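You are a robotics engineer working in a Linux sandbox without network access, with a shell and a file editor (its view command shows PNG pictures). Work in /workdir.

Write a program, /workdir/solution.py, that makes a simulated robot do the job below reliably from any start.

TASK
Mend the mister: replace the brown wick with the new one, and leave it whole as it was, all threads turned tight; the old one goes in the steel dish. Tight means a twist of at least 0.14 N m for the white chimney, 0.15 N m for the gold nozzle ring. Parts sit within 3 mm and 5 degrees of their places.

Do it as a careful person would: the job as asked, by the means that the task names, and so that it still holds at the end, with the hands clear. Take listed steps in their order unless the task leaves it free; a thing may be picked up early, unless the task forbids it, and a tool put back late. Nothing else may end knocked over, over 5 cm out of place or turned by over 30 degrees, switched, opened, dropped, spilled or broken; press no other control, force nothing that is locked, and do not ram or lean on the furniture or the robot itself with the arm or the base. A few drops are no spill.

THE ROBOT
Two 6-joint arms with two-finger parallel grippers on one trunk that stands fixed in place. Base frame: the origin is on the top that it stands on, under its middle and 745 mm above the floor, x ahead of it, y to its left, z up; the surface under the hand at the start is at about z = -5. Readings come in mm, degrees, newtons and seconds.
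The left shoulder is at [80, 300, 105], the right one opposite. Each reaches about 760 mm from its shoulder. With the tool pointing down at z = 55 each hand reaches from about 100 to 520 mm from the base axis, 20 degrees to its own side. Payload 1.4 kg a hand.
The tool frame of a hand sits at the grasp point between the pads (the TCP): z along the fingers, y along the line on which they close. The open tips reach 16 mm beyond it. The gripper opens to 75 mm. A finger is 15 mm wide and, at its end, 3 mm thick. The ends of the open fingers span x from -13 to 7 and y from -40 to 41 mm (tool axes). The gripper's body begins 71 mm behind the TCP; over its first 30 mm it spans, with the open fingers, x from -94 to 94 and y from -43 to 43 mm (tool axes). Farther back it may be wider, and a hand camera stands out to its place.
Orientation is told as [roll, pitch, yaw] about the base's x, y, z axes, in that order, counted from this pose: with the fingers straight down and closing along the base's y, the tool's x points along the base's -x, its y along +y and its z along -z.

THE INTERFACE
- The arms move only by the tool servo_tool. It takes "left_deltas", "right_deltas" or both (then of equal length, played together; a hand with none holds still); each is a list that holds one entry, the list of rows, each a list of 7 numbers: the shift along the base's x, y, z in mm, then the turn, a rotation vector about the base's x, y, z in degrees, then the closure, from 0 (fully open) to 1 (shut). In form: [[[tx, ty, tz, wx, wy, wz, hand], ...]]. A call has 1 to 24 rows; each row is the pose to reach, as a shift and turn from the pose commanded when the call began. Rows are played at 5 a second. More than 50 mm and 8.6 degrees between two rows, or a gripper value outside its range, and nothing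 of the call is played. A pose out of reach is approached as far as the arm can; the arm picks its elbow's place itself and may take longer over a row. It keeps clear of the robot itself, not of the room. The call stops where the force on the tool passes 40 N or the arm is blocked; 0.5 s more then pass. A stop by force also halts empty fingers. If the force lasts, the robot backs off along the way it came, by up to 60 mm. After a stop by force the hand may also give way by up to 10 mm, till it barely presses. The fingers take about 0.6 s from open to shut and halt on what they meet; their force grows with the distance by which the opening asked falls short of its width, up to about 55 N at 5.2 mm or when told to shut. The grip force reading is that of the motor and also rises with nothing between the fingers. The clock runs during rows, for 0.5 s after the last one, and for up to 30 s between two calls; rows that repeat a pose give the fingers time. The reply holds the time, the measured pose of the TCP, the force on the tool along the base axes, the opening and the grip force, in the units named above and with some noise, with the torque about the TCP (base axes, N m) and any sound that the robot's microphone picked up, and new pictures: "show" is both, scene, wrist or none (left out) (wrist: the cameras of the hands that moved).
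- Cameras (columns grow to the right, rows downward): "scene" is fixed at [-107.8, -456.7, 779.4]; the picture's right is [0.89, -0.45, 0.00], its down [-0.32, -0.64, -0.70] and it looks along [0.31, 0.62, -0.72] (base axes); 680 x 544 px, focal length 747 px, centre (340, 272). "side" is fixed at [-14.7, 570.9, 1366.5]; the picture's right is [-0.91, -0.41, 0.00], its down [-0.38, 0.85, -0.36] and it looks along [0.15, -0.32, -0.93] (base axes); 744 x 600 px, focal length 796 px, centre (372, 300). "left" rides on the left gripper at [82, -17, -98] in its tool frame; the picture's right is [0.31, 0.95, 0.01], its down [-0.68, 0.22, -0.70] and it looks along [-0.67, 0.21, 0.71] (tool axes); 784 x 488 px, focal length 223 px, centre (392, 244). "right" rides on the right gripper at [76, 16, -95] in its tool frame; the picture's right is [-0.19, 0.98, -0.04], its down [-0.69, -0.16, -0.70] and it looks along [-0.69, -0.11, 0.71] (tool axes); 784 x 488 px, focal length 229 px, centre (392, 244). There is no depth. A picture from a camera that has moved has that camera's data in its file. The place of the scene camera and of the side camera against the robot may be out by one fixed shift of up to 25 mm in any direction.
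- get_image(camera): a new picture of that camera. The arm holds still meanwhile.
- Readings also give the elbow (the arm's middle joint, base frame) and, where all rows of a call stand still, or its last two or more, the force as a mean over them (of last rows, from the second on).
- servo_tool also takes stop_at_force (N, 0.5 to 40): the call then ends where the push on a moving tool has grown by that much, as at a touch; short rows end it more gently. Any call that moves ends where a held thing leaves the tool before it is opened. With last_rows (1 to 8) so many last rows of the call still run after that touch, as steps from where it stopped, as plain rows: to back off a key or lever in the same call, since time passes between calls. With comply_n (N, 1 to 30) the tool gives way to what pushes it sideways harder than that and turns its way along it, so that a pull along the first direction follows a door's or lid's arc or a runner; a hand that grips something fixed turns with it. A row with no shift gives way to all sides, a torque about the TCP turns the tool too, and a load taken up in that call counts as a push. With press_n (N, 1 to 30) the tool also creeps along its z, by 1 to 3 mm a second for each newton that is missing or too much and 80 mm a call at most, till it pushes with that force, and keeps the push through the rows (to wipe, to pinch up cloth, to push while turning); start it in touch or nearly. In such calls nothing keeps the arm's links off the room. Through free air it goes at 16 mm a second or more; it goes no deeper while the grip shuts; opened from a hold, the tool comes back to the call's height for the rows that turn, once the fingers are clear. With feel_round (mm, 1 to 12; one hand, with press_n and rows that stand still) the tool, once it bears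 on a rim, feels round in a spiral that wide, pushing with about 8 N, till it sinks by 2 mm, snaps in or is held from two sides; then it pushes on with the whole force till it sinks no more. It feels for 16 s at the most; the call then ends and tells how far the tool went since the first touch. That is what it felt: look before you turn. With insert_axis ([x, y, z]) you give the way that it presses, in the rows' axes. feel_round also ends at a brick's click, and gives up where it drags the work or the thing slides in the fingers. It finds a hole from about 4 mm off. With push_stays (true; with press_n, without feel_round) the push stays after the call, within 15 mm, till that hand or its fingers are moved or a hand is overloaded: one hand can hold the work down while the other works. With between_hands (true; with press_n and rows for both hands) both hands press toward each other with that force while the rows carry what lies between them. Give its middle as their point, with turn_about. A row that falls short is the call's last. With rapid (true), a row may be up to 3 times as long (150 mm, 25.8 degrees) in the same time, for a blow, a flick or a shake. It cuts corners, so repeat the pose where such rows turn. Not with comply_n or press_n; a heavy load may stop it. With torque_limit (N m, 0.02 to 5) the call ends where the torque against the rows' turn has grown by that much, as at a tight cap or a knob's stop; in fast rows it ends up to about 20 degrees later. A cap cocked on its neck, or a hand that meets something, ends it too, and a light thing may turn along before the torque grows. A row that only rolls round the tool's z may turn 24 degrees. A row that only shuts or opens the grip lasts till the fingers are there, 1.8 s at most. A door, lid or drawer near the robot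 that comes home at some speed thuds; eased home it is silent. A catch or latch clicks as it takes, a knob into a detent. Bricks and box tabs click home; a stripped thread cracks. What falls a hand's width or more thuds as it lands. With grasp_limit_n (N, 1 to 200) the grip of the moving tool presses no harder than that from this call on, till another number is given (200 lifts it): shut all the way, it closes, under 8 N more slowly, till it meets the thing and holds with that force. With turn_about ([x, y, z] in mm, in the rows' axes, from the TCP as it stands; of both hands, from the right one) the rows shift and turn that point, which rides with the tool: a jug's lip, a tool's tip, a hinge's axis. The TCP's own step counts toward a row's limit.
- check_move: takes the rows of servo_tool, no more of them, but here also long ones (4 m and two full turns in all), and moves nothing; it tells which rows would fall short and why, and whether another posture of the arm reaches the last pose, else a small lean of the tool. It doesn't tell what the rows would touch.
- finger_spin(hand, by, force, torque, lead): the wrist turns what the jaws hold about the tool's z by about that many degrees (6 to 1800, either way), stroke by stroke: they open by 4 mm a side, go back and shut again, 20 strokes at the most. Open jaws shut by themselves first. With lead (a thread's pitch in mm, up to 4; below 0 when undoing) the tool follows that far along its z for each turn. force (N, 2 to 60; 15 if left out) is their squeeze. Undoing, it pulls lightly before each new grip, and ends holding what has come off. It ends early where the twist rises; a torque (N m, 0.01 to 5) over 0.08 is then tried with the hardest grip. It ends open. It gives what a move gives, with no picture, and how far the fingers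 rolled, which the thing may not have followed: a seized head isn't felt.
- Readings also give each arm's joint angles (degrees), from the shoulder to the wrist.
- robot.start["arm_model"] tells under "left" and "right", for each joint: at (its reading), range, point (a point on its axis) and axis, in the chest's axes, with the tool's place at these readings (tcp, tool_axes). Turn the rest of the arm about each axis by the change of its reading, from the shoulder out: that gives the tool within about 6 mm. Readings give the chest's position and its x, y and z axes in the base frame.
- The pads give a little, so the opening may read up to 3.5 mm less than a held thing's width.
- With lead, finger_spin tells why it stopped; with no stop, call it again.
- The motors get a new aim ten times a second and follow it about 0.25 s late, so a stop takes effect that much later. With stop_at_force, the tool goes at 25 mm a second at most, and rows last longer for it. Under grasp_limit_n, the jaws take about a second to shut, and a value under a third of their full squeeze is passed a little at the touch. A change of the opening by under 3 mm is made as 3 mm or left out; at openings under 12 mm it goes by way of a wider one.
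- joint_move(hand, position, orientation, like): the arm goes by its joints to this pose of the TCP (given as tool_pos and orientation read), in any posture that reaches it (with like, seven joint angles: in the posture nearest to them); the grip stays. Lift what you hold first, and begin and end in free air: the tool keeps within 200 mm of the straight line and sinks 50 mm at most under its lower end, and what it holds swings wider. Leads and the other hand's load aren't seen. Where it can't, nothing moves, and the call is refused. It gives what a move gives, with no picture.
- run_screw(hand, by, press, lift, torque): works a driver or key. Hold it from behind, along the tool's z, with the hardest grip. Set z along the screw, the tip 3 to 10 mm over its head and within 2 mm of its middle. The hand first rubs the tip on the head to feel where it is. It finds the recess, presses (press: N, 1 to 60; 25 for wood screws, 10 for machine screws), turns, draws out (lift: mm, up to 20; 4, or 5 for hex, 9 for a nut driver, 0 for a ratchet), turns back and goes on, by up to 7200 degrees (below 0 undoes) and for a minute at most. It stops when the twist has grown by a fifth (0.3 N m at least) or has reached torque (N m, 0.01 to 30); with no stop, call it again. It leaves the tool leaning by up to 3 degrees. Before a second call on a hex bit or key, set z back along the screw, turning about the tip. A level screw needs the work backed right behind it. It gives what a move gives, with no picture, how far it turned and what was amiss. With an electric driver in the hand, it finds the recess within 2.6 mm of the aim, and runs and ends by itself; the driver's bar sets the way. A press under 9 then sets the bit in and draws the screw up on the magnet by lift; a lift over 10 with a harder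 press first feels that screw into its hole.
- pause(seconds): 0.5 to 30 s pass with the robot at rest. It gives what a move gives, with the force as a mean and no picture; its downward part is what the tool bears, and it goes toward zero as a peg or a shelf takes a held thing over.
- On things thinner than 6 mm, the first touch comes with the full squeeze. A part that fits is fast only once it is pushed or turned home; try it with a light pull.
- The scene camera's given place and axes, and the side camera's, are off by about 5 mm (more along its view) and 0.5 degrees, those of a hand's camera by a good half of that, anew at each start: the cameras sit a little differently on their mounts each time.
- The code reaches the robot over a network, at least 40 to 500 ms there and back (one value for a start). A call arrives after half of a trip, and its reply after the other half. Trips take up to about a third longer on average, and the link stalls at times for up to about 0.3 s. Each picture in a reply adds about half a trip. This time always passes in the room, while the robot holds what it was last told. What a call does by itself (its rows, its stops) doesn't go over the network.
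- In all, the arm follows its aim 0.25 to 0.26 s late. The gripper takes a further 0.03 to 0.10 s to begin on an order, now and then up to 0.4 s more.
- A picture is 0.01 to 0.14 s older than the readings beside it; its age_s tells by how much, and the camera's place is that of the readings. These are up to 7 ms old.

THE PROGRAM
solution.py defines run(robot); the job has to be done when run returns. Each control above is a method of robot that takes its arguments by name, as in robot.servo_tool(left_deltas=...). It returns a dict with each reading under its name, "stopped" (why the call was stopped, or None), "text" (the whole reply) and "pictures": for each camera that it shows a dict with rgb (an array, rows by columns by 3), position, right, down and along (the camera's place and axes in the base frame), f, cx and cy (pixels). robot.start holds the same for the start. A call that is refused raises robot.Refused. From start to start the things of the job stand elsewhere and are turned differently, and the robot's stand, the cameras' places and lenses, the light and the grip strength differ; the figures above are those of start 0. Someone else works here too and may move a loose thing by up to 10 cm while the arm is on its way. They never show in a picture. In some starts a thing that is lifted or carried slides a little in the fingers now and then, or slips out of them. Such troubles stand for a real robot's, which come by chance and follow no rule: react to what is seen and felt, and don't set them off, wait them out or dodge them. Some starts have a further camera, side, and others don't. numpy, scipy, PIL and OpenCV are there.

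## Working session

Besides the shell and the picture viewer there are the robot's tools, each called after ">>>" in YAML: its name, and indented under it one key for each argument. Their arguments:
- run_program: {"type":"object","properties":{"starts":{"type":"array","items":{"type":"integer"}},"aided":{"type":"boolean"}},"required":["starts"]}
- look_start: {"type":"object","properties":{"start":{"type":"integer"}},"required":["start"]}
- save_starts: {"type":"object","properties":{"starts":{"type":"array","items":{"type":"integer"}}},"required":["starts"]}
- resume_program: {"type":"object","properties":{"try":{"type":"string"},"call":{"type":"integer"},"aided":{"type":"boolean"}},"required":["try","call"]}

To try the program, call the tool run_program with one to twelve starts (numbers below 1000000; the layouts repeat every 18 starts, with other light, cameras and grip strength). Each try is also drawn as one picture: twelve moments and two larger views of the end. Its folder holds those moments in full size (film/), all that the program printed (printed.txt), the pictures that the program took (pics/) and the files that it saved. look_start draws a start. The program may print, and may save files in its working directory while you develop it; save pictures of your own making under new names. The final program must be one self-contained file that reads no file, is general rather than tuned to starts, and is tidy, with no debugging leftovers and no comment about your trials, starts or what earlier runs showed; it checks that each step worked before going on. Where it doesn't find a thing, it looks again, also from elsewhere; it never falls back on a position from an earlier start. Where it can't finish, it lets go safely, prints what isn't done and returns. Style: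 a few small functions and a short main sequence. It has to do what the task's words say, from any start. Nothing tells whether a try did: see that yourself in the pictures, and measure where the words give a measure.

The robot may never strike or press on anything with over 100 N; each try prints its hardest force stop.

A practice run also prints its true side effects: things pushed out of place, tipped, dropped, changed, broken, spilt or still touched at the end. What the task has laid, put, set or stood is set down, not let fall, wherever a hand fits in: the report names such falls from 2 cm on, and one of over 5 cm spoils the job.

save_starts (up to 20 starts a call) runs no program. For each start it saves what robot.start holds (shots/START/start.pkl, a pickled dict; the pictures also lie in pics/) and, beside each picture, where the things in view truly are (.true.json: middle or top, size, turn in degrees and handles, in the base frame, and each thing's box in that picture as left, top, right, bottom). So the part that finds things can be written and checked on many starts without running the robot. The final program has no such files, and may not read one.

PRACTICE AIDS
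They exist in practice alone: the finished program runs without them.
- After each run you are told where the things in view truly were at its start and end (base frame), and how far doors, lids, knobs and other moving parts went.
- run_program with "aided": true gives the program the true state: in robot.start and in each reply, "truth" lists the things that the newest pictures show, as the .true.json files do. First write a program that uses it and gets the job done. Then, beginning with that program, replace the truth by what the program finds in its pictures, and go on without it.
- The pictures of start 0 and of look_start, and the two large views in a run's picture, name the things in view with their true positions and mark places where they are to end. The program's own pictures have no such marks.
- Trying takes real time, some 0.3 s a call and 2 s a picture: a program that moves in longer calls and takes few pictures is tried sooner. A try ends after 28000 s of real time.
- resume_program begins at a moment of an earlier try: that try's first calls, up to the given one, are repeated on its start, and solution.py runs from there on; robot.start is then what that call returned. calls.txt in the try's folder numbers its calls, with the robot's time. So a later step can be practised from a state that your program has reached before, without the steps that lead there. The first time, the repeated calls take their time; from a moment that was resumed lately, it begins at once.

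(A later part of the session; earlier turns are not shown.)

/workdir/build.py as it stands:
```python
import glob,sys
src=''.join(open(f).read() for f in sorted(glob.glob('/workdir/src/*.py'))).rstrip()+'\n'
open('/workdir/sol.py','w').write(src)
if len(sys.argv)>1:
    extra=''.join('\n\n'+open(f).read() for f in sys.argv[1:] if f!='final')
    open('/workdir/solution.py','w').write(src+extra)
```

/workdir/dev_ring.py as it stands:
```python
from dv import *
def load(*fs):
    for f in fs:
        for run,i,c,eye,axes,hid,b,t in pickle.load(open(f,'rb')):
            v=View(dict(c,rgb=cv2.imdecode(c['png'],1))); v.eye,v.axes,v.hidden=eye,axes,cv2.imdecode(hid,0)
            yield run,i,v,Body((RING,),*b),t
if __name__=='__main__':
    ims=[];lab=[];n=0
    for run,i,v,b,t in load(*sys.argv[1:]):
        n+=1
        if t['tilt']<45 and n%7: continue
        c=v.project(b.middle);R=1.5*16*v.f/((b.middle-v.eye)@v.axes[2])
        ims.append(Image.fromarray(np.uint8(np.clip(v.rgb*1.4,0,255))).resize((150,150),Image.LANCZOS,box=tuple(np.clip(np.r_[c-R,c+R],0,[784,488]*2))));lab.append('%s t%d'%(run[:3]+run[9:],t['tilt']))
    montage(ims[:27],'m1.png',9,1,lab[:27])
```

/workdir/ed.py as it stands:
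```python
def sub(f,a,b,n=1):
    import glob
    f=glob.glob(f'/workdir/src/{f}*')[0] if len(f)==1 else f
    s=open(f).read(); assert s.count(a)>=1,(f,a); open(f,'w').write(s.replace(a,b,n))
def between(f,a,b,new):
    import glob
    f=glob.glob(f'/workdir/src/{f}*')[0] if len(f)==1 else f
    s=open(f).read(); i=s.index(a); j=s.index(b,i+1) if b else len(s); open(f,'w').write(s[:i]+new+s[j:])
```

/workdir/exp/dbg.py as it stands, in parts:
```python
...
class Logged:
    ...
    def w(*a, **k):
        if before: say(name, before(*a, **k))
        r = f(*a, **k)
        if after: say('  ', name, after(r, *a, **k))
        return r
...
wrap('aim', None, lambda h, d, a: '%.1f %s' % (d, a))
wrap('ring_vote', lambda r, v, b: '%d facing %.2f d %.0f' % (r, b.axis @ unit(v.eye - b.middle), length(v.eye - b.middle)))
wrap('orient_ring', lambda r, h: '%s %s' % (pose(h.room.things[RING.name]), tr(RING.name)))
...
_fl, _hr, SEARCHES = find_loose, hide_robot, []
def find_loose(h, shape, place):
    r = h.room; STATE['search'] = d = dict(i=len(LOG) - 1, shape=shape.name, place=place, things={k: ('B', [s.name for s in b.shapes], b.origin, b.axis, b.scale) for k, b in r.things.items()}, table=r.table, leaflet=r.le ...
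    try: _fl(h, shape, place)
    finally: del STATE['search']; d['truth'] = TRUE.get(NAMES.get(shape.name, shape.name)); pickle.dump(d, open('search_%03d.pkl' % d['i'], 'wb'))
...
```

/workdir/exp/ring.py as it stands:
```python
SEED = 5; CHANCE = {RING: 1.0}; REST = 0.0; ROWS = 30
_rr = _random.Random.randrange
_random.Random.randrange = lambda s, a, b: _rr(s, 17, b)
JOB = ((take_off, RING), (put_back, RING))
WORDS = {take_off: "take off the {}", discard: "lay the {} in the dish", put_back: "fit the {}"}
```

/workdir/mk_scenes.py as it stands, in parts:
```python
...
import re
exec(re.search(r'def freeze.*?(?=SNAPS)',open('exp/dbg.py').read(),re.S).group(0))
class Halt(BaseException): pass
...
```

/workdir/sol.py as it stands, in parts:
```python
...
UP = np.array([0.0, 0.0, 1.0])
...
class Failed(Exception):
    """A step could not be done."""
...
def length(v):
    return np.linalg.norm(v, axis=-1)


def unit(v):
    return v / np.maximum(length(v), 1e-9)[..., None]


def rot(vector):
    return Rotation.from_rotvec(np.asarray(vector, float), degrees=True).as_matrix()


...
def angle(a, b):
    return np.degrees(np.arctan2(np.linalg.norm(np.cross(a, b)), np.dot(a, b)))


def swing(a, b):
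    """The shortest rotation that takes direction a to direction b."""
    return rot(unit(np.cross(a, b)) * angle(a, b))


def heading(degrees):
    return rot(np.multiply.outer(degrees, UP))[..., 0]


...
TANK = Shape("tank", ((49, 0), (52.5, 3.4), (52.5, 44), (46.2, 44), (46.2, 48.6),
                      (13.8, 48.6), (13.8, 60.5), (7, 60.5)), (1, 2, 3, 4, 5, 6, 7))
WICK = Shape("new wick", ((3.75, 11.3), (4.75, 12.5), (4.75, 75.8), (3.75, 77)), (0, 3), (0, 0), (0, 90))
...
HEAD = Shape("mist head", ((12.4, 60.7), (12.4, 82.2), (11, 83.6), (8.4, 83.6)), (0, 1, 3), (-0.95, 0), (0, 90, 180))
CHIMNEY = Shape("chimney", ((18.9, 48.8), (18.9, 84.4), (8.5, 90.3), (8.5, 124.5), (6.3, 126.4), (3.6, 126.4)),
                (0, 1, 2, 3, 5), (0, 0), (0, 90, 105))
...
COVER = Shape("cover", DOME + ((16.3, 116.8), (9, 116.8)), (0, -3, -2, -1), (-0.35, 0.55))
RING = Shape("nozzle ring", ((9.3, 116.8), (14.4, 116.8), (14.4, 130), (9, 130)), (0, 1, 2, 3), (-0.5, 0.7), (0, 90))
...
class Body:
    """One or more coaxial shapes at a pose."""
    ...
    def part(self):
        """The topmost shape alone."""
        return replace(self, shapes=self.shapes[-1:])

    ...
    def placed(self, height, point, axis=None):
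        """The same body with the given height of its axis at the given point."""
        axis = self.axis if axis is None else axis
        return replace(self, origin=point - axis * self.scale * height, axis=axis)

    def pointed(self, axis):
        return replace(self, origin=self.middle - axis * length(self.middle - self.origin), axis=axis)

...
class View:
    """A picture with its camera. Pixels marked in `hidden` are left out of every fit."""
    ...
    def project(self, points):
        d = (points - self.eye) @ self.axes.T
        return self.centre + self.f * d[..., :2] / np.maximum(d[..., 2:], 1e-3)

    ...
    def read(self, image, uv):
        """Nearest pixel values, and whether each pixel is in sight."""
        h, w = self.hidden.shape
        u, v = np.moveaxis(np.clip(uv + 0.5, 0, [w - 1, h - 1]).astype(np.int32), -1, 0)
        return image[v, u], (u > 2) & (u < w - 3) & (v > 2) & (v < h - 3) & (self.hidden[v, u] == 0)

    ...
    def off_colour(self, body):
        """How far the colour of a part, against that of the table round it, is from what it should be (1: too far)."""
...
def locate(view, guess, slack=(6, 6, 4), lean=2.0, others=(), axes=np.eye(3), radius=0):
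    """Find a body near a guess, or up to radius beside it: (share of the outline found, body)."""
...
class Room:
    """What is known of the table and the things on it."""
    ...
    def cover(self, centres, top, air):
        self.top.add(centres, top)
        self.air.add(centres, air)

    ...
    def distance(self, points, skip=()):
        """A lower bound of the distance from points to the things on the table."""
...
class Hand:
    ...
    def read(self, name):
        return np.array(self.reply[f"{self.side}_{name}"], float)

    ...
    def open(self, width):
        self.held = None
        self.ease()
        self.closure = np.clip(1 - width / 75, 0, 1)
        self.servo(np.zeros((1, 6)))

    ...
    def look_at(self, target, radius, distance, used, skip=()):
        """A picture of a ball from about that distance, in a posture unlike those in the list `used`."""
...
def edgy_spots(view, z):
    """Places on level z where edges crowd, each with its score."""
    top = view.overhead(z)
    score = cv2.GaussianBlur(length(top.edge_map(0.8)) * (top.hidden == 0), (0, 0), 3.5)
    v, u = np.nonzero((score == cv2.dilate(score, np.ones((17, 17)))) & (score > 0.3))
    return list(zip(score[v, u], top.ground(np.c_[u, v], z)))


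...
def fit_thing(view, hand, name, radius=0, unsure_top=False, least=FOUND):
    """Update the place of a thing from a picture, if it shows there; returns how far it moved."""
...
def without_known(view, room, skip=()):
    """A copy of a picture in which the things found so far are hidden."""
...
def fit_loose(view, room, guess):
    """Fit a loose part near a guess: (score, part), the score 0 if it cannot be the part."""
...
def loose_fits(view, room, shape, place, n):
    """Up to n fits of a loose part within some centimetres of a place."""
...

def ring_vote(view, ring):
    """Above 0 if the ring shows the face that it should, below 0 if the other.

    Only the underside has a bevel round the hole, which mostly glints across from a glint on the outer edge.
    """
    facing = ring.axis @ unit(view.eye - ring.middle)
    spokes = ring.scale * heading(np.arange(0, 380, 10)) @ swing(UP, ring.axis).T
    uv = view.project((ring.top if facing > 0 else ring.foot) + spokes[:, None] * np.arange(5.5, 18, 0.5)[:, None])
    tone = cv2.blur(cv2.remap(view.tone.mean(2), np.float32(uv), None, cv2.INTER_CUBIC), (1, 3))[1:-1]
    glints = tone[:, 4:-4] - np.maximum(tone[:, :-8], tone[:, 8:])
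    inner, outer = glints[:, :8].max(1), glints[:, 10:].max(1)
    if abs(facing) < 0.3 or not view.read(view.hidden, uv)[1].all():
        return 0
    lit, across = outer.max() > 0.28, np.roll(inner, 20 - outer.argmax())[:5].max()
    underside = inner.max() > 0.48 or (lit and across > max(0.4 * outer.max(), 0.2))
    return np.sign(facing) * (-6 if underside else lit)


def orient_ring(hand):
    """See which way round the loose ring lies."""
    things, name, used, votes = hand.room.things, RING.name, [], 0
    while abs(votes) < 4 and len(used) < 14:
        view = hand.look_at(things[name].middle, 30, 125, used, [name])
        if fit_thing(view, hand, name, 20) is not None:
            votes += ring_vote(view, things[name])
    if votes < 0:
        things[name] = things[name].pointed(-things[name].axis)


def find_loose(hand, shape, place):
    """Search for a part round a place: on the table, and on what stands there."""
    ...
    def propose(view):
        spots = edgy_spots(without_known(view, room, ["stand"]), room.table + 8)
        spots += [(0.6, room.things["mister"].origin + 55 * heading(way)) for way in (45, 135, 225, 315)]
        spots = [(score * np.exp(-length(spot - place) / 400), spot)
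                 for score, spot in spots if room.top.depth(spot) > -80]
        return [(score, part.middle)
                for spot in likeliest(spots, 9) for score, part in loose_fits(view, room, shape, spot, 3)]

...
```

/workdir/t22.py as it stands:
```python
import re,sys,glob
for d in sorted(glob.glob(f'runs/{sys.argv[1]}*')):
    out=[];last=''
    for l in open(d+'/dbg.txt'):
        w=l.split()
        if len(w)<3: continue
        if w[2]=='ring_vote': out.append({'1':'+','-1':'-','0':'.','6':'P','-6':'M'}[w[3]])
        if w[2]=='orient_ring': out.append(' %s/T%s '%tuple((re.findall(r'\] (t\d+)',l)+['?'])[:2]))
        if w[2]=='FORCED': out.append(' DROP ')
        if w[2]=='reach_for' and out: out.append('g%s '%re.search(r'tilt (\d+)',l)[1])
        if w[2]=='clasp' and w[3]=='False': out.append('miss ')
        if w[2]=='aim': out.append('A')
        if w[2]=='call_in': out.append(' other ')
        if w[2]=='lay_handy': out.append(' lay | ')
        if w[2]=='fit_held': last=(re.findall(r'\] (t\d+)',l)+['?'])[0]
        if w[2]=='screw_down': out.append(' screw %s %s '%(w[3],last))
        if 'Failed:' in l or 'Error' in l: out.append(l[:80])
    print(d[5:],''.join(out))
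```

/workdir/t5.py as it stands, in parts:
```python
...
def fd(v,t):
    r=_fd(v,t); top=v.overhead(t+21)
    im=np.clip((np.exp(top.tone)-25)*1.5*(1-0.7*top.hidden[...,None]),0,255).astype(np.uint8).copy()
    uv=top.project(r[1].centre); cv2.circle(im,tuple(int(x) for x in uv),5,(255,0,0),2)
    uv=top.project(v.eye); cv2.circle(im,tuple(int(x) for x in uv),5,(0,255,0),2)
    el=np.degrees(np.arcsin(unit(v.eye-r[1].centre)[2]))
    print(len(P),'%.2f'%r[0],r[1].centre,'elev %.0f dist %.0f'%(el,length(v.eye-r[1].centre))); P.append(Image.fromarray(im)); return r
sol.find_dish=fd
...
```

```bash
cd /workdir && python3 - <<'E'
from ed import sub, between
between('f','def ring_vote','def find_loose','''def ring_vote(view, ring):
    """Above 0 if the ring seems to show the face that it should, below 0 if the other.

    Only the underside has a bevel round the hole, which glints as the outer edge does.
    """
    facing = ring.axis @ unit(view.eye - ring.middle)
    spokes = ring.scale * heading(np.arange(0, 380, 10)) @ swing(UP, ring.axis).T
    uv = view.project((ring.top if facing > 0 else ring.foot) + spokes[:, None] * np.arange(5.5, 18, 0.5)[:, None])
    red = cv2.blur(cv2.remap(view.tone, np.float32(uv), None, cv2.INTER_CUBIC), (1, 3))[1:-1, :, 0]
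    glints = (red[:, 3:-3] - np.maximum(red[:, :-6], red[:, 6:])).max(0)
    inner, outer = glints[4:9].max(), glints[11:].max()
    clear = abs(facing) > 0.3 and length(view.eye - ring.middle) < 300 and view.read(view.hidden, uv)[1].all()
    return clear * np.sign(facing) * np.clip(0.04 + outer / 4 - inner, -0.12, 0.1)


def orient_ring(hand):
    """See which way round the loose ring lies."""
    things, name, used, votes = hand.room.things, RING.name, [], 0
    for _ in range(16):
        view = hand.look_at(things[name].middle, 30, 125, used, [name])
        del used[:-3]
        if fit_thing(view, hand, name, 20) is not None:
            votes += ring_vote(view, things[name])
        if abs(votes) > 0.3:
            break
    if votes < 0:
        things[name] = things[name].pointed(-things[name].axis)


''')
sub('exp/dbg.py',"'%d facing %.2f d %.0f' % (r,","'%d facing %.2f d %.0f' % (100 * r,")
sub('t22.py',"{'1':'+','-1':'-','0':'.','6':'P','-6':'M'}[w[3]]","'%+d'%int(w[3])")
sub('exp/ring.py','SEED = 5','SEED = 5')
E
python3 build.py exp/dbg.py exp/drop.py exp/ring.py && python3 - <<'E'
from dev_ring import *
print([round(float(ring_vote(v,b)),2) for *_,v,b,t in load('ring3.pkl')])
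E
```

```text
[-0.12, 0.02, -0.12, -0.09, 0.02, 0.02, -0.12, 0.0, -0.12, 0.0, 0.0, 0.0, -0.0, -0.12, -0.12]
```

>>> run_program:
  starts: [31,32,33,19,24,34]
  aided: true

```text
start 31: the program ran to its end; ended at 561 s after 311 calls; force stops 0; side effects: none; picture: runs/054_start31/film.png
truly, at the start (base frame, mm): mister tank middle [180.0, 86.0, 27.0], turned -54.0 degrees; new wick middle [145.0, -54.0, 39.0], turned -46.0 degrees; wooden cover middle [180.0, 86.0, 80.0], turned -54.0 degrees; white chimney middle [180.0, 86.0, 88.0], turned -54.0 degrees; gold nozzle ring middle [180.0, 86.0, 125.0], turned -54.0 degrees; mist dish top [144.0, 475.0, 0.0], turned -70.0 degrees; mister leaflet middle [447.0, 242.0, 129.0], turned -99.0 degrees; steel dish middle [144.0, 475.0, 6.0], turned -70.0 degrees; wick stand middle [166.0, -74.0, 12.0], turned -73.0 degrees
truly, at the end (base frame, mm): mister tank middle [180.0, 85.0, 27.0], turned -55.0 degrees; new wick middle [145.0, -54.0, 39.0], turned -46.0 degrees; wooden cover middle [180.0, 85.0, 80.0], turned -55.0 degrees; white chimney middle [180.0, 85.0, 88.0], turned -55.0 degrees; gold nozzle ring middle [180.0, 85.0, 125.0], turned 120.0 degrees; mist dish top [144.0, 475.0, 0.0], turned -70.0 degrees; mister leaflet middle [447.0, 242.0, 129.0], turned -99.0 degrees; wick stand middle [166.0, -74.0, 12.0], turned -73.0 degrees; steel dish middle [144.0, 475.0, 6.0], turned -70.0 degrees
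[' nozzle ring']  311   561 END cpu 106 pics 46

start 32: the program ran to its end; ended at 583 s after 328 calls; force stops 0; side effects: none; picture: runs/054_start32/film.png
truly, at the start (base frame, mm): mister tank middle [220.0, -111.0, 24.0], turned -90.0 degrees; new wick middle [144.0, -484.0, 36.0], turned 102.0 degrees; wooden cover middle [220.0, -111.0, 77.0], turned -90.0 degrees; white chimney middle [220.0, -111.0, 85.0], turned -90.0 degrees; gold nozzle ring middle [220.0, -111.0, 123.0], turned -90.0 degrees; mist dish top [157.0, 130.0, -3.0], turned -78.0 degrees; mister leaflet middle [464.0, -226.0, 126.0], turned -85.0 degrees; wick stand middle [125.0, -478.0, 9.0], turned -74.0 degrees; steel dish middle [157.0, 130.0, 3.0], turned -78.0 degrees
truly, at the end (base frame, mm): mister tank middle [220.0, -111.0, 24.0], turned -91.0 degrees; new wick middle [144.0, -484.0, 36.0], turned 102.0 degrees; wooden cover middle [220.0, -111.0, 77.0], turned -91.0 degrees; white chimney middle [220.0, -111.0, 85.0], turned -91.0 degrees; gold nozzle ring middle [220.0, -111.0, 123.0], turned -101.0 degrees; mist dish top [157.0, 130.0, -3.0], turned -78.0 degrees; mister leaflet middle [464.0, -226.0, 126.0], turned -85.0 degrees; steel dish middle [157.0, 130.0, 3.0], turned -78.0 degrees; wick stand middle [125.0, -478.0, 9.0], turned -74.0 degrees
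[' nozzle ring']  328   583 END cpu 113 pics 54

start 33: the program ran to its end; ended at 527 s after 248 calls; force stops 0; side effects: none; picture: runs/054_start33/film.png
truly, at the start (base frame, mm): mister tank middle [148.0, 77.0, 22.0], turned -60.0 degrees; new wick middle [127.0, -95.0, 34.0], turned 147.0 degrees; wooden cover middle [148.0, 77.0, 75.0], turned -60.0 degrees; white chimney middle [148.0, 77.0, 82.0], turned -60.0 degrees; gold nozzle ring middle [148.0, 77.0, 119.0], turned -60.0 degrees; mist dish top [280.0, 475.0, -6.0], turned -100.0 degrees; mister leaflet middle [526.0, 121.0, 123.0], turned -98.0 degrees; steel dish middle [280.0, 475.0, 1.0], turned -100.0 degrees; wick stand middle [147.0, -110.0, 7.0], turned -76.0 degrees
truly, at the end (base frame, mm): mister tank middle [147.0, 77.0, 22.0], turned -62.0 degrees; new wick middle [127.0, -95.0, 34.0], turned 147.0 degrees; wooden cover middle [147.0, 77.0, 75.0], turned -61.0 degrees; white chimney middle [147.0, 77.0, 82.0], turned -62.0 degrees; gold nozzle ring middle [147.0, 77.0, 119.0], turned 39.0 degrees; mist dish top [280.0, 475.0, -6.0], turned -100.0 degrees; mister leaflet middle [526.0, 121.0, 123.0], turned -98.0 degrees; wick stand middle [147.0, -110.0, 7.0], turned -76.0 degrees; steel dish middle [280.0, 475.0, 1.0], turned -100.0 degrees
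[' nozzle ring']  248   527 END cpu 96 pics 39

start 19: the program ran to its end; ended at 638 s after 359 calls; force stops 0; side effects: none; picture: runs/054_start19/film.png
truly, at the start (base frame, mm): mister tank middle [295.0, 314.0, 31.0], turned -177.0 degrees; new wick middle [-22.0, 198.0, 44.0], turned 163.0 degrees; wooden cover middle [295.0, 314.0, 89.0], turned -177.0 degrees; white chimney middle [295.0, 314.0, 97.0], turned -177.0 degrees; gold nozzle ring middle [295.0, 314.0, 138.0], turned -177.0 degrees; mist dish top [574.0, 295.0, 0.0], turned -151.0 degrees; mister leaflet middle [351.0, -59.0, 129.0], turned -151.0 degrees; steel dish middle [574.0, 295.0, 7.0], turned -151.0 degrees
truly, at the end (base frame, mm): mister tank middle [294.0, 314.0, 31.0], turned -177.0 degrees; new wick middle [-22.0, 198.0, 44.0], turned 163.0 degrees; wooden cover middle [293.0, 314.0, 89.0], turned -178.0 degrees; white chimney middle [294.0, 314.0, 97.0], turned -177.0 degrees; gold nozzle ring middle [294.0, 314.0, 138.0], turned -103.0 degrees; mist dish top [574.0, 295.0, 0.0], turned -151.0 degrees; mister leaflet middle [351.0, -59.0, 129.0], turned -151.0 degrees; steel dish middle [574.0, 295.0, 7.0], turned -151.0 degrees
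[' nozzle ring']  359   638 END cpu 118 pics 57

start 24: the program ran to its end; ended at 421 s after 239 calls; force stops 0; side effects: none; picture: runs/054_start24/film.png
truly, at the start (base frame, mm): mister tank middle [152.0, 42.0, 27.0], turned -130.0 degrees; new wick middle [36.0, -112.0, 39.0], turned -177.0 degrees; wooden cover middle [152.0, 42.0, 81.0], turned -130.0 degrees; white chimney middle [152.0, 42.0, 88.0], turned -130.0 degrees; gold nozzle ring middle [152.0, 42.0, 127.0], turned -130.0 degrees; mist dish top [249.0, 414.0, -2.0], turned -106.0 degrees; steel dish middle [249.0, 414.0, 5.0], turned -106.0 degrees; mister leaflet middle [472.0, 64.0, 127.0], turned -113.0 degrees; wick stand middle [50.0, -127.0, 11.0], turned -86.0 degrees
truly, at the end (base frame, mm): mister tank middle [152.0, 41.0, 27.0], turned -131.0 degrees; new wick middle [36.0, -112.0, 39.0], turned -177.0 degrees; wooden cover middle [152.0, 41.0, 81.0], turned -131.0 degrees; white chimney middle [152.0, 41.0, 89.0], turned -131.0 degrees; gold nozzle ring middle [152.0, 41.0, 127.0], turned 29.0 degrees; mist dish top [249.0, 414.0, -2.0], turned -106.0 degrees; mister leaflet middle [472.0, 64.0, 127.0], turned -113.0 degrees; steel dish middle [249.0, 414.0, 5.0], turned -106.0 degrees; wick stand middle [50.0, -127.0, 11.0], turned -86.0 degrees
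[' nozzle ring']  239   421 END cpu 72 pics 33

start 34: the program ran to its end; ended at 523 s after 278 calls; force stops 0; side effects: none; picture: runs/054_start34/film.png
truly, at the start (base frame, mm): mister tank middle [163.0, 147.0, 28.0], turned -57.0 degrees; new wick middle [57.0, -114.0, 40.0], turned 45.0 degrees; wooden cover middle [163.0, 147.0, 84.0], turned -57.0 degrees; white chimney middle [163.0, 147.0, 92.0], turned -57.0 degrees; gold nozzle ring middle [163.0, 147.0, 132.0], turned -57.0 degrees; mist dish top [177.0, 518.0, -2.0], turned -90.0 degrees; mister leaflet middle [455.0, 118.0, 127.0], turned -98.0 degrees; steel dish middle [177.0, 518.0, 5.0], turned -90.0 degrees; wick stand middle [72.0, -127.0, 12.0], turned -94.0 degrees
truly, at the end (base frame, mm): mister tank middle [163.0, 146.0, 28.0], turned -57.0 degrees; new wick middle [57.0, -114.0, 40.0], turned 45.0 degrees; wooden cover middle [162.0, 147.0, 84.0], turned -57.0 degrees; white chimney middle [163.0, 146.0, 92.0], turned -57.0 degrees; gold nozzle ring middle [163.0, 146.0, 132.0], turned 101.0 degrees; mist dish top [177.0, 518.0, -2.0], turned -90.0 degrees; mister leaflet middle [455.0, 118.0, 127.0], turned -98.0 degrees; wick stand middle [72.0, -127.0, 12.0], turned -94.0 degrees; steel dish middle [177.0, 518.0, 5.0], turned -90.0 degrees
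[' nozzle ring']  278   523 END cpu 100 pics 46
```

```bash
cd /workdir && python3 t22.py 054
```

```text
054_start19  DROP +3-11-11-3-11 t180/Tt173 g145 A lay | +0+0+0+11+5+7+0+0+5 t90/Tt90 g55 Ag0  screw True t10 
054_start24 A DROP g0  screw True t1 
054_start31  DROP +0-4-11+0-1-2+0-4+0-1-3 t90/Tt90 g80 Ag0  screw True t1 
054_start32  DROP +0+5+0+0+0+1+0+1+6+0+1+1+11+5 t90/Tt90 g80 AAAg0  screw True t6 
054_start33  DROP +9+0+2+4+9+2+10 t0/Tt0 g0 A screw True t2 
054_start34  DROP +2+10+2+1+10+1+0+10 t0/Tt0 g0 A screw True t2 
```

```bash
cd /workdir && python3 build.py final && awk 'length>120' solution.py && grep -n -i "truth\|open(\"\|pickle\|print(" solution.py; python3 -c "import solution" && cp solution.py solution_055.py && rm -rf src_v9 && cp -r src src_v9; diff solution_045.py solution.py | grep '^>' | cut -c1-130 | tail -22
```

```text
2063:        print(f"Stopped: {trouble}. Not done: {', '.join(undone)}.")
> 
> 
>         if shape is RING:
>             orient_ring(hand)
>     A wick that lies may be taken by either end, which then counts as its top.
>         ends += [thing.pointed(-thing.axis)] * (shape in (WICK, OLD_WICK))
>     lies = not things[name].stands
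>         hand.glide(p + 3 * lies * UP, turn)
>     if lies:
> def aim(hand, deeper, aside):
>     `deeper` is how much lower the part is, along the camera's line of sight, than it looks; `aside` shifts the aim.
>         p += deeper * ray / ray[2] + aside
>     """Bring the held part to its place on the mister, without letting go; returns whether it went on."""
>         pose = aim(hand, deeper, 2.5 * (attempt > 2) * heading(90 * attempt))
>                 return True
>     return False
> def sits(view, mister, slack=3.5, least=FOUND):
>     return share > least and length(part.middle - seat.middle) < slack and angle(part.axis, UP) < 5
>         if sits(view, things["mister"], 4 + 1.3 * GRIPS[shape].proud, 0.66):
>                 if not put_on(worker):
>                     set_down(worker)
>                 elif not threaded or worker is not hand:
```

>>> run_program:
  starts: [210,211,212,213,214,215]

```text
start 210: the program ran to its end; ended at 1187 s after 611 calls; force stops 0; side effects: none; picture: runs/055_start210/film.png
truly, at the start (base frame, mm): mister tank middle [145.0, 75.0, 30.0], turned -155.0 degrees; new wick middle [89.0, -102.0, 41.0], turned 114.0 degrees; wooden cover middle [145.0, 75.0, 82.0], turned -155.0 degrees; white chimney middle [145.0, 75.0, 89.0], turned -155.0 degrees; gold nozzle ring middle [145.0, 75.0, 126.0], turned -155.0 degrees; mist dish top [168.0, 553.0, 2.0], turned -57.0 degrees; mister leaflet middle [450.0, 201.0, 131.0], turned -97.0 degrees; steel dish middle [168.0, 553.0, 9.0], turned -57.0 degrees; wick stand middle [105.0, -120.0, 15.0], turned -81.0 degrees
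truly, at the end (base frame, mm): mister tank middle [143.0, 76.0, 30.0], turned -156.0 degrees; new wick middle [143.0, 76.0, 44.0], turned 141.0 degrees; wooden cover middle [281.0, 257.0, 36.0], turned 133.0 degrees; white chimney middle [143.0, 76.0, 89.0], turned 63.0 degrees; gold nozzle ring middle [258.0, 139.0, 5.0], turned 109.0 degrees; brown wick middle [168.0, 572.0, 7.0], turned -162.0 degrees; mist dish top [168.0, 553.0, 2.0], turned -57.0 degrees; mister leaflet middle [450.0, 201.0, 131.0], turned -97.0 degrees; wick stand middle [105.0, -120.0, 15.0], turned -81.0 degrees; steel dish middle [168.0, 553.0, 9.0], turned -57.0 degrees
Stopped: the cover was not found. Not done: fit the cover, fit the nozzle ring.

start 211: the program ran to its end; ended at 1147 s after 728 calls; force stops 0; side effects: none; picture: runs/055_start211/film.png
truly, at the start (base frame, mm): mister tank middle [180.0, 86.0, 27.0], turned -54.0 degrees; new wick middle [145.0, -54.0, 39.0], turned -46.0 degrees; wooden cover middle [180.0, 86.0, 80.0], turned -54.0 degrees; white chimney middle [180.0, 86.0, 88.0], turned -54.0 degrees; gold nozzle ring middle [180.0, 86.0, 125.0], turned -54.0 degrees; mist dish top [144.0, 475.0, 0.0], turned -70.0 degrees; mister leaflet middle [447.0, 242.0, 129.0], turned -99.0 degrees; steel dish middle [144.0, 475.0, 6.0], turned -70.0 degrees; wick stand middle [166.0, -74.0, 12.0], turned -73.0 degrees
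truly, at the end (base frame, mm): mister tank middle [180.0, 83.0, 27.0], turned -58.0 degrees; new wick middle [181.0, 83.0, 42.0], turned -24.0 degrees; wooden cover middle [180.0, 82.0, 80.0], turned -79.0 degrees; white chimney middle [180.0, 83.0, 88.0], turned -79.0 degrees; gold nozzle ring middle [180.0, 83.0, 125.0], turned -89.0 degrees; brown wick middle [142.0, 493.0, 5.0], turned 26.0 degrees; mist dish top [143.0, 477.0, 0.0], turned -69.0 degrees; mister leaflet middle [447.0, 242.0, 129.0], turned -99.0 degrees; wick stand middle [166.0, -74.0, 12.0], turned -73.0 degrees; steel dish middle [143.0, 477.0, 6.0], turned -69.0 degrees

start 212: the program ran to its end; ended at 1193 s after 678 calls; force stops 0; side effects: none; picture: runs/055_start212/film.png
truly, at the start (base frame, mm): mister tank middle [220.0, -111.0, 24.0], turned -90.0 degrees; new wick middle [144.0, -484.0, 36.0], turned 102.0 degrees; wooden cover middle [220.0, -111.0, 77.0], turned -90.0 degrees; white chimney middle [220.0, -111.0, 85.0], turned -90.0 degrees; gold nozzle ring middle [220.0, -111.0, 123.0], turned -90.0 degrees; mist dish top [157.0, 130.0, -3.0], turned -78.0 degrees; mister leaflet middle [464.0, -226.0, 126.0], turned -85.0 degrees; wick stand middle [125.0, -478.0, 9.0], turned -74.0 degrees; steel dish middle [157.0, 130.0, 3.0], turned -78.0 degrees
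truly, at the end (base frame, mm): mister tank middle [223.0, -112.0, 24.0], turned -93.0 degrees; new wick middle [224.0, -111.0, 39.0], turned -138.0 degrees; wooden cover middle [223.0, -112.0, 77.0], turned -82.0 degrees; white chimney middle [223.0, -112.0, 85.0], turned 72.0 degrees; gold nozzle ring middle [223.0, -112.0, 123.0], turned -108.0 degrees; brown wick middle [149.0, 133.0, 2.0], turned -143.0 degrees; mist dish top [156.0, 133.0, -3.0], turned -78.0 degrees; mister leaflet middle [464.0, -226.0, 126.0], turned -85.0 degrees; steel dish middle [156.0, 133.0, 3.0], turned -78.0 degrees; wick stand middle [125.0, -478.0, 9.0], turned -74.0 degrees

start 213: the program ran to its end; ended at 1185 s after 601 calls; force stops 0; side effects: none; picture: runs/055_start213/film.png
truly, at the start (base frame, mm): mister tank middle [148.0, 77.0, 22.0], turned -60.0 degrees; new wick middle [127.0, -95.0, 34.0], turned 147.0 degrees; wooden cover middle [148.0, 77.0, 75.0], turned -60.0 degrees; white chimney middle [148.0, 77.0, 82.0], turned -60.0 degrees; gold nozzle ring middle [148.0, 77.0, 119.0], turned -60.0 degrees; mist dish top [280.0, 475.0, -6.0], turned -100.0 degrees; mister leaflet middle [526.0, 121.0, 123.0], turned -98.0 degrees; steel dish middle [280.0, 475.0, 1.0], turned -100.0 degrees; wick stand middle [147.0, -110.0, 7.0], turned -76.0 degrees
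truly, at the end (base frame, mm): mister tank middle [155.0, 100.0, 22.0], turned -24.0 degrees; new wick middle [155.0, 100.0, 36.0], turned -158.0 degrees; wooden cover middle [366.0, 170.0, 29.0], turned -8.0 degrees; white chimney middle [155.0, 100.0, 82.0], turned 169.0 degrees; gold nozzle ring middle [292.0, 46.0, -3.0], turned -169.0 degrees; brown wick middle [282.0, 485.0, -1.0], turned 19.0 degrees; mist dish top [280.0, 475.0, -6.0], turned -100.0 degrees; mister leaflet middle [526.0, 121.0, 123.0], turned -98.0 degrees; wick stand middle [147.0, -110.0, 7.0], turned -76.0 degrees; steel dish middle [280.0, 475.0, 1.0], turned -100.0 degrees
Stopped: the cover was not found. Not done: fit the cover, fit the nozzle ring.

start 214: the program ran to its end; ended at 1377 s after 757 calls; force stops 0; side effects: none; picture: runs/055_start214/film.png
truly, at the start (base frame, mm): mister tank middle [163.0, 147.0, 28.0], turned -57.0 degrees; new wick middle [57.0, -114.0, 40.0], turned 45.0 degrees; wooden cover middle [163.0, 147.0, 84.0], turned -57.0 degrees; white chimney middle [163.0, 147.0, 92.0], turned -57.0 degrees; gold nozzle ring middle [163.0, 147.0, 132.0], turned -57.0 degrees; mist dish top [177.0, 518.0, -2.0], turned -90.0 degrees; mister leaflet middle [455.0, 118.0, 127.0], turned -98.0 degrees; steel dish middle [177.0, 518.0, 5.0], turned -90.0 degrees; wick stand middle [72.0, -127.0, 12.0], turned -94.0 degrees
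truly, at the end (base frame, mm): mister tank middle [161.0, 147.0, 28.0], turned -62.0 degrees; new wick middle [161.0, 148.0, 44.0], turned -10.0 degrees; wooden cover middle [161.0, 147.0, 84.0], turned -66.0 degrees; white chimney middle [161.0, 147.0, 92.0], turned -147.0 degrees; gold nozzle ring middle [161.0, 147.0, 132.0], turned 27.0 degrees; mist dish top [176.0, 520.0, -2.0], turned -90.0 degrees; mister leaflet middle [455.0, 118.0, 127.0], turned -98.0 degrees; steel dish middle [176.0, 520.0, 5.0], turned -90.0 degrees

start 215: the program ran to its end; ended at 1128 s after 704 calls; force stops 0; side effects: none; picture: runs/055_start215/film.png
truly, at the start (base frame, mm): mister tank middle [170.0, -44.0, 27.0], turned 74.0 degrees; new wick middle [52.0, 119.0, 40.0], turned 101.0 degrees; wooden cover middle [170.0, -44.0, 83.0], turned 74.0 degrees; white chimney middle [170.0, -44.0, 91.0], turned 74.0 degrees; gold nozzle ring middle [170.0, -44.0, 131.0], turned 74.0 degrees; mist dish top [192.0, -467.0, -2.0], turned 76.0 degrees; steel dish middle [192.0, -467.0, 5.0], turned 76.0 degrees; wick stand middle [52.0, 119.0, 11.0], turned 97.0 degrees
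truly, at the end (base frame, mm): mister tank middle [172.0, -45.0, 27.0], turned 71.0 degrees; new wick middle [172.0, -46.0, 43.0], turned 168.0 degrees; wooden cover middle [173.0, -45.0, 83.0], turned -18.0 degrees; white chimney middle [172.0, -45.0, 91.0], turned 2.0 degrees; gold nozzle ring middle [172.0, -45.0, 131.0], turned 44.0 degrees; brown wick middle [191.0, -468.0, 3.0], turned -35.0 degrees; mist dish top [192.0, -467.0, -2.0], turned 76.0 degrees; steel dish middle [192.0, -467.0, 5.0], turned 76.0 degrees
```

```bash
cd /workdir; python3 - <<'E'
import glob
from PIL import Image,ImageDraw
M=Image.new('RGB',(1280,500))
for k,s in enumerate((210,)):
    F=sorted(glob.glob(f'runs/055_start{s}/pics/*.png'));print(len(F));F=F[-40:]
    for i,f in enumerate(F):
        im=Image.open(f).convert('RGB').resize((160,100),Image.LANCZOS).point(lambda x:min(255,int(x*1.3))); ImageDraw.Draw(im).text((2,2),f.split('/')[-1][:5],fill='red'); M.paste(im,(i%8*160,i//8*100))
M.save('m1.png')
E
```

```text
94
```

View /workdir/m1.png

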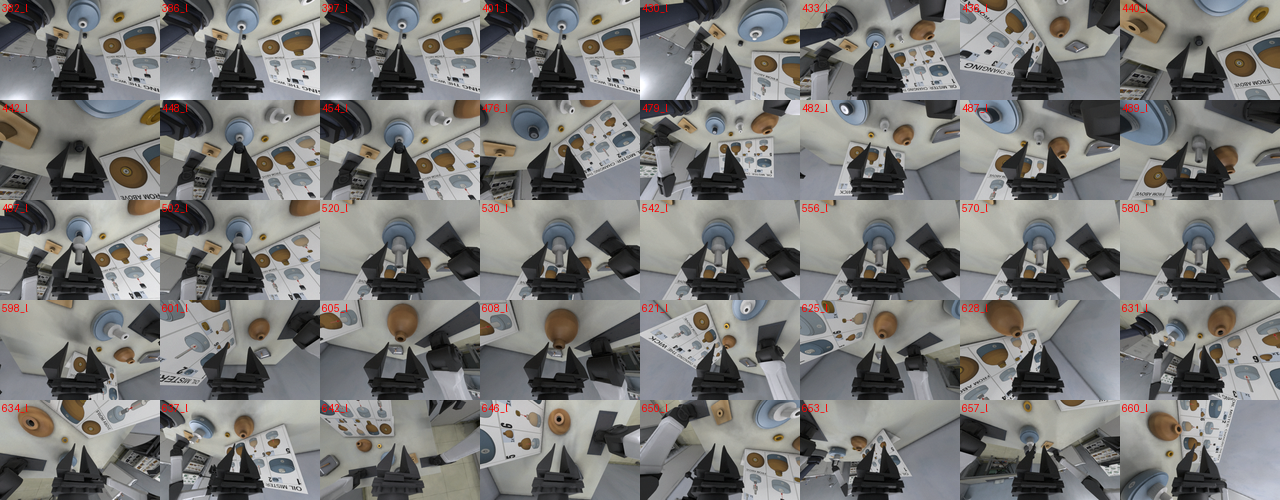

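```bash
cd /workdir && cat runs/055_start210/pics/625_left.json | tr -d ' \n' | cut -c1-400; echo; sed -n '/^class Room/,/^# ---/p' src/d_arm.py | head -60; tail -62 runs/055_start210/calls.txt | awk '{printf "%s:%s ", $2,substr($4,1,1)}'; echo; ls runs/055_start213/pics | grep png | tail -18 | tr '\n' ' '
```

```text
{"position":[302.1,138.0,209.6],"right":[-0.9253,-0.3305,-0.186],"down":[-0.3218,0.4242,0.8465],"along":[-0.2009,0.8431,-0.4988],"f":229.4,"cx":392.0,"cy":244.0,"age_s":0.09}

class Room:
    """What is known of the table and the things on it."""

    def __init__(self):
        self.bases = []
        self.table = -5.0
        self.floor = 285.0  # the height that hands keep above what has not been found yet
        self.leaflet = None  # foot centre and axes
        self.dish = None
        self.things = {}
        self.loose = set()  # parts that have dropped back on the mister
        self.top, self.air = Area(), Area()  # where there is sure to be table, and to be no wall
        self.cover(0 * UP, 30, 100)

    def add_base(self, base):
        self.bases.append(base)
        self.top.add(base, 30)
        self.air.add(base + [[0, 85, 0], [0, -85, 0]], 100)

    def cover(self, centres, top, air):
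        self.top.add(centres, top)
        self.air.add(centres, air)

    @contextmanager
    def keeping_above(self, height):
        self.floor = self.table + height
        try:
            yield
        finally:
            self.floor = self.table

    def distance(self, points, skip=()):
        """A lower bound of the distance from points to the things on the table."""
        gaps = [rod_distance(points, np.array(a), np.array(b)) - r for a, b, r in TRUNK]
        gaps += [length(np.maximum(np.abs(points - base) - FOOT_PLATE, 0)) - 4 for base in self.bases]
        if self.leaflet:
            u, n, z = np.moveaxis((points - self.leaflet[0]) @ self.leaflet[1], -1, 0)
            gaps.append(np.max([np.abs(u) - 210, n - 97, z - 265, -(n + 96) * 0.89 + z * 0.45], 0) - 12)
        if self.dish:
            out = [np.abs(self.dish.beyond(points) + 4) - 4, points[..., 2] - self.table - DISH_RIM]
            gaps.append(np.hypot(*np.maximum(out, 0)))
        for name, body in self.things.items():
            if name not in skip:
                r, z = body.local(points[..., None, :])
                for shape in body.shapes:
                    out = [r - shape.drums[0], np.maximum(z - shape.drums[1], shape.foot - z)]
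                    gaps.append(body.scale * np.hypot(*np.maximum(out, 0)).min(-1))
        return np.min(gaps, 0)


886.0:c 889.2:s 889.4:g 890.6:s 890.9:c 893.1:s 893.3:g 894.5:s 895.7:s 895.9:g 897.1:s 898.2:s 899.2:s 900.3:s 901.7:s 904.0:s 905.0:c 907.3:s 908.3:s 910.2:s 910.8:c 912.4:s 912.6:g 935.3:c 937.7:s 937.8:g 942.6:c 946.8:s 947.0:g 954.0:c 957.9:s 958.0:g 964.9:c 969.1:s 969.3:g 978.0:c 982.5:s 982.6:g 1007.5:c 1013.0:s 1014.0:s 1014.2:g 1027.1:c 1032.5:s 1037.8:s 1037.9:g 1068.1:c 1073.2:s 1073.3:g 1103.5:c 1108.8:s 1108.9:g 1122.2:c 1126.0:s 1126.2:g 1144.8:c 1149.2:s 1149.4:g 1180.5:s 1182.4:s 1182.6:c 1187.2:s 
558_left.png 569_left.png 587_left.png 590_left.png 594_left.png 599_left.png 612_left.png 616_left.png 619_left.png 622_left.png 625_left.png 628_left.png 632_left.png 635_left.png 640_left.png 643_left.png 646_left.png 650_left.png 
```

```bash
cd /workdir && cat > t30.py <<'E'
from sol import *
import json,sys,sol
from PIL import Image
np.set_printoptions(precision=1,suppress=True)
def pic(run,k):
    f=f'runs/{run}/pics/{k}_left';c=json.load(open(f+'.json'));c['rgb']=np.array(Image.open(f+'.png').convert('RGB'));return c
CASES={'055_start210':([621,625,628,631,634,637,642,646,653,660],[281,257,36],[143,76],-1,1.02,([450,201],-97),[258,139]),
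'055_start213':([612,616,619,622,625,628,632,635,640,643,646,650],[366,170,29],[155,100],-9.5,1.04,([526,121],-98),[292,46])}
def scene(run):
    ids,cov,m,table,s,lf,rg=CASES[run];room=Room();room.table=table;room.leaflet=(np.r_[lf[0],table],rot(UP*lf[1]));room.cover(np.array([300,200,0.]),300,0)
    room.things={'mister':Body((TANK,WICK,HEAD,CHIMNEY),np.r_[m,table],UP,s),'nozzle ring':Body((RING,),UP,UP,s).placed(RING.foot,np.r_[rg,table])}
    for k in ids:
        v=View(pic(run,k));v.hidden[300:,220:560]=1;yield k,v,room,np.array(cov,float),s
if __name__=='__main__':
  for run in CASES:
    for k,v,room,cov,s in scene(run):
        sh,b=locate(v,Body((COVER,),UP,UP,s).placed(COVER.foot,np.r_[cov[:2],room.table]),(9,9,9),5,radius=20)
        spots=sorted([(sc*np.exp(-length((sp-cov)[:2])/400),length((sp-cov)[:2])) for sc,sp in edgy_spots(without_known(v,room),room.table+8)],reverse=True)[:9]
        print(k,'share %.2f col %.2f'%(sh,v.off_colour(b)),'fit %.2f'%fit_loose(v,room,b)[0],'dist %.0f'%room.distance(b.middle,room.things),'spots',[int(d) for _,d in spots][:5])
E
python3 t30.py
```

```text
621 share 0.89 col 0.35 fit 0.86 dist 74 spots [42, 59, 94, 89, 192]
625 share 0.77 col 0.12 fit 0.77 dist 82 spots [38, 39, 86, 51, 72]
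628 share 0.72 col 0.41 fit 0.72 dist 80 spots [41, 72, 74, 112, 309]
631 share 0.68 col 0.34 fit 0.64 dist 73 spots [19, 56, 58, 222, 208]
634 share 0.71 col 0.08 fit 0.70 dist 72 spots [25, 49, 40, 66, 154]
637 share 0.74 col 0.42 fit 0.73 dist 81 spots [25, 56, 62, 219, 109]
642 share 0.83 col 0.28 fit 0.85 dist 64 spots [22, 46, 106, 87, 181]
646 share 0.81 col 0.30 fit 0.81 dist 83 spots [17, 49, 37, 125, 117]
653 share 0.82 col 0.50 fit 0.82 dist 82 spots [49, 35, 171, 108, 198]
660 share 0.79 col 0.54 fit 0.80 dist 75 spots [60, 39, 48, 174, 90]
612 share 0.81 col 0.51 fit 0.80 dist 71 spots [83, 14, 112, 148, 152]
616 share 0.77 col 0.59 fit 0.75 dist 67 spots [50, 69, 103, 59, 141]
619 share 0.72 col 0.54 fit 0.73 dist 61 spots [59, 61, 57, 220, 278]
622 share 0.75 col 0.61 fit 0.74 dist 55 spots [44, 67, 57, 76, 96]
625 share 0.69 col 0.56 fit 0.70 dist 66 spots [50, 83, 74, 48, 116]
628 share 0.79 col 0.54 fit 0.79 dist 65 spots [19, 47, 60, 58, 276]
632 share 0.81 col 0.45 fit 0.81 dist 68 spots [7, 66, 80, 68, 108]
635 share 0.67 col 0.46 fit 0.66 dist 60 spots [16, 55, 50, 152, 165]
640 share 0.79 col 0.70 fit 0.80 dist 74 spots [67, 32, 75, 132, 225]
643 share 0.00 col 0.88 fit 0.00 dist 67 spots [54, 96, 22, 88, 243]
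646 share 0.71 col 0.50 fit 0.76 dist 84 spots [33, 45, 66, 97, 158]
650 share 0.71 col 0.42 fit 0.74 dist 66 spots [37, 59, 33, 87, 245]
```

```bash
cd /workdir && cat > t31.py <<'E'
from t30 import *
for run in CASES:
    seen=[]
    for k,v,room,cov,s in list(scene(run))[1:5]:
        again=[(round(sc+b,2),round(length(p.middle-o.middle)),round(angle(p.axis,o.axis))) for b,o in seen for sc,p in [fit_loose(v,room,o)]]
        seen+=loose_fits(v,room,COVER,cov,8)
        print(k,len(seen),[tuple(map(float,a)) for a in sorted(again)[::-1][:2]])
E
python3 t31.py; cat > slips.py <<'E'
import glob,sys
for d in sorted(sum([glob.glob(f'runs/{a}*') for a in sys.argv[1:]],[])):
    try: C=[l.split() for l in open(d+'/calls.txt') if l[0].isdigit()]
    except OSError: continue
    g=[(int(b[0]),round(float(b[1])-float(a[1]))) for a,b in zip(C,C[1:]) if a[3]=='get_image' and float(b[1])-float(a[1])>7.5 and int(a[0])>70]
    if g: print(d[5:],g[:4],end='; ')
E
python3 slips.py 026 027 028 034 035 036 039 041 042 045 046 055
```

```text
625 1 []
628 2 [(1.4, 8.0, 2.0)]
631 3 [(1.41, 10.0, 5.0), (1.36, 11.0, 3.0)]
634 4 [(1.34, 9.0, 4.0), (0.77, 16.0, 1.0)]
616 1 []
619 2 [(1.42, 8.0, 1.0)]
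622 2 [(1.46, 14.0, 3.0), (0.72, 13.0, 2.0)]
625 3 [(1.4, 14.0, 2.0), (1.37, 16.0, 1.0)]
027_start114 [(560, 22)]; 028_start122 [(543, 17)]; 028_start125 [(248, 18)]; 041_start184 [(326, 8)]; 042_start188 [(558, 25), (583, 21)]; 046_start199 [(120, 12), (722, 13)]; 055_start210 [(573, 23), (585, 9), (588, 25), (592, 13)]; 055_start213 [(563, 20), (572, 9), (578, 22), (581, 12)]; 
```

```bash
cd /workdir && python3 - <<'E'
from ed import sub, between
between('f','''        spots += sum(map(propose, batch), [])''','''    raise Failed(f"the {name} was not found")''','''        spots += [spot for view in batch for spot in propose(view)
                  if sum(length(spot[1] - place) < 50 for place in tried[-8:]) < 3]
        for _ in range(2):
            if spots:
                scores, places = (np.array(x) for x in zip(*spots))
                tried.append(places[((cdist(places, places) < 60) @ scores ** 3 + scores ** 3).argmax()])
                if confirm(tried[-1]):
                    return
                spots = [spot for spot in spots if length(spot[1] - tried[-1]) > 50]
''')
sub('f','''    room, used, seen = hand.room, [], []
    for attempt in range(4):''','''    room, used, seen = hand.room, [], []
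    enough, near = (1.3, 18) if shape is COVER else (1.5, 11)  # the cover is large, and its rims are faint
    for attempt in range(4):''')
sub('f','''                 if score + before > 1.5 and length(part.middle - old.middle) < 11 and angle(part.axis, old.axis) < 12]''',
'''                 if score + before > enough and length(part.middle - old.middle) < near
                 and angle(part.axis, old.axis) < 12]''')
E
cat > exp/cover.py <<'E'
SEED = 7; CHANCE = {COVER: 0.8}; REST = 0.0; ROWS = 24
JOB = ((take_off, RING), (take_off, COVER), (put_back, COVER))
WORDS = {take_off: "take off the {}", put_back: "fit the {}"}
E
python3 build.py exp/dbg.py exp/drop.py exp/cover.py && python3 -c "import solution"
```

```text
(no output)
```

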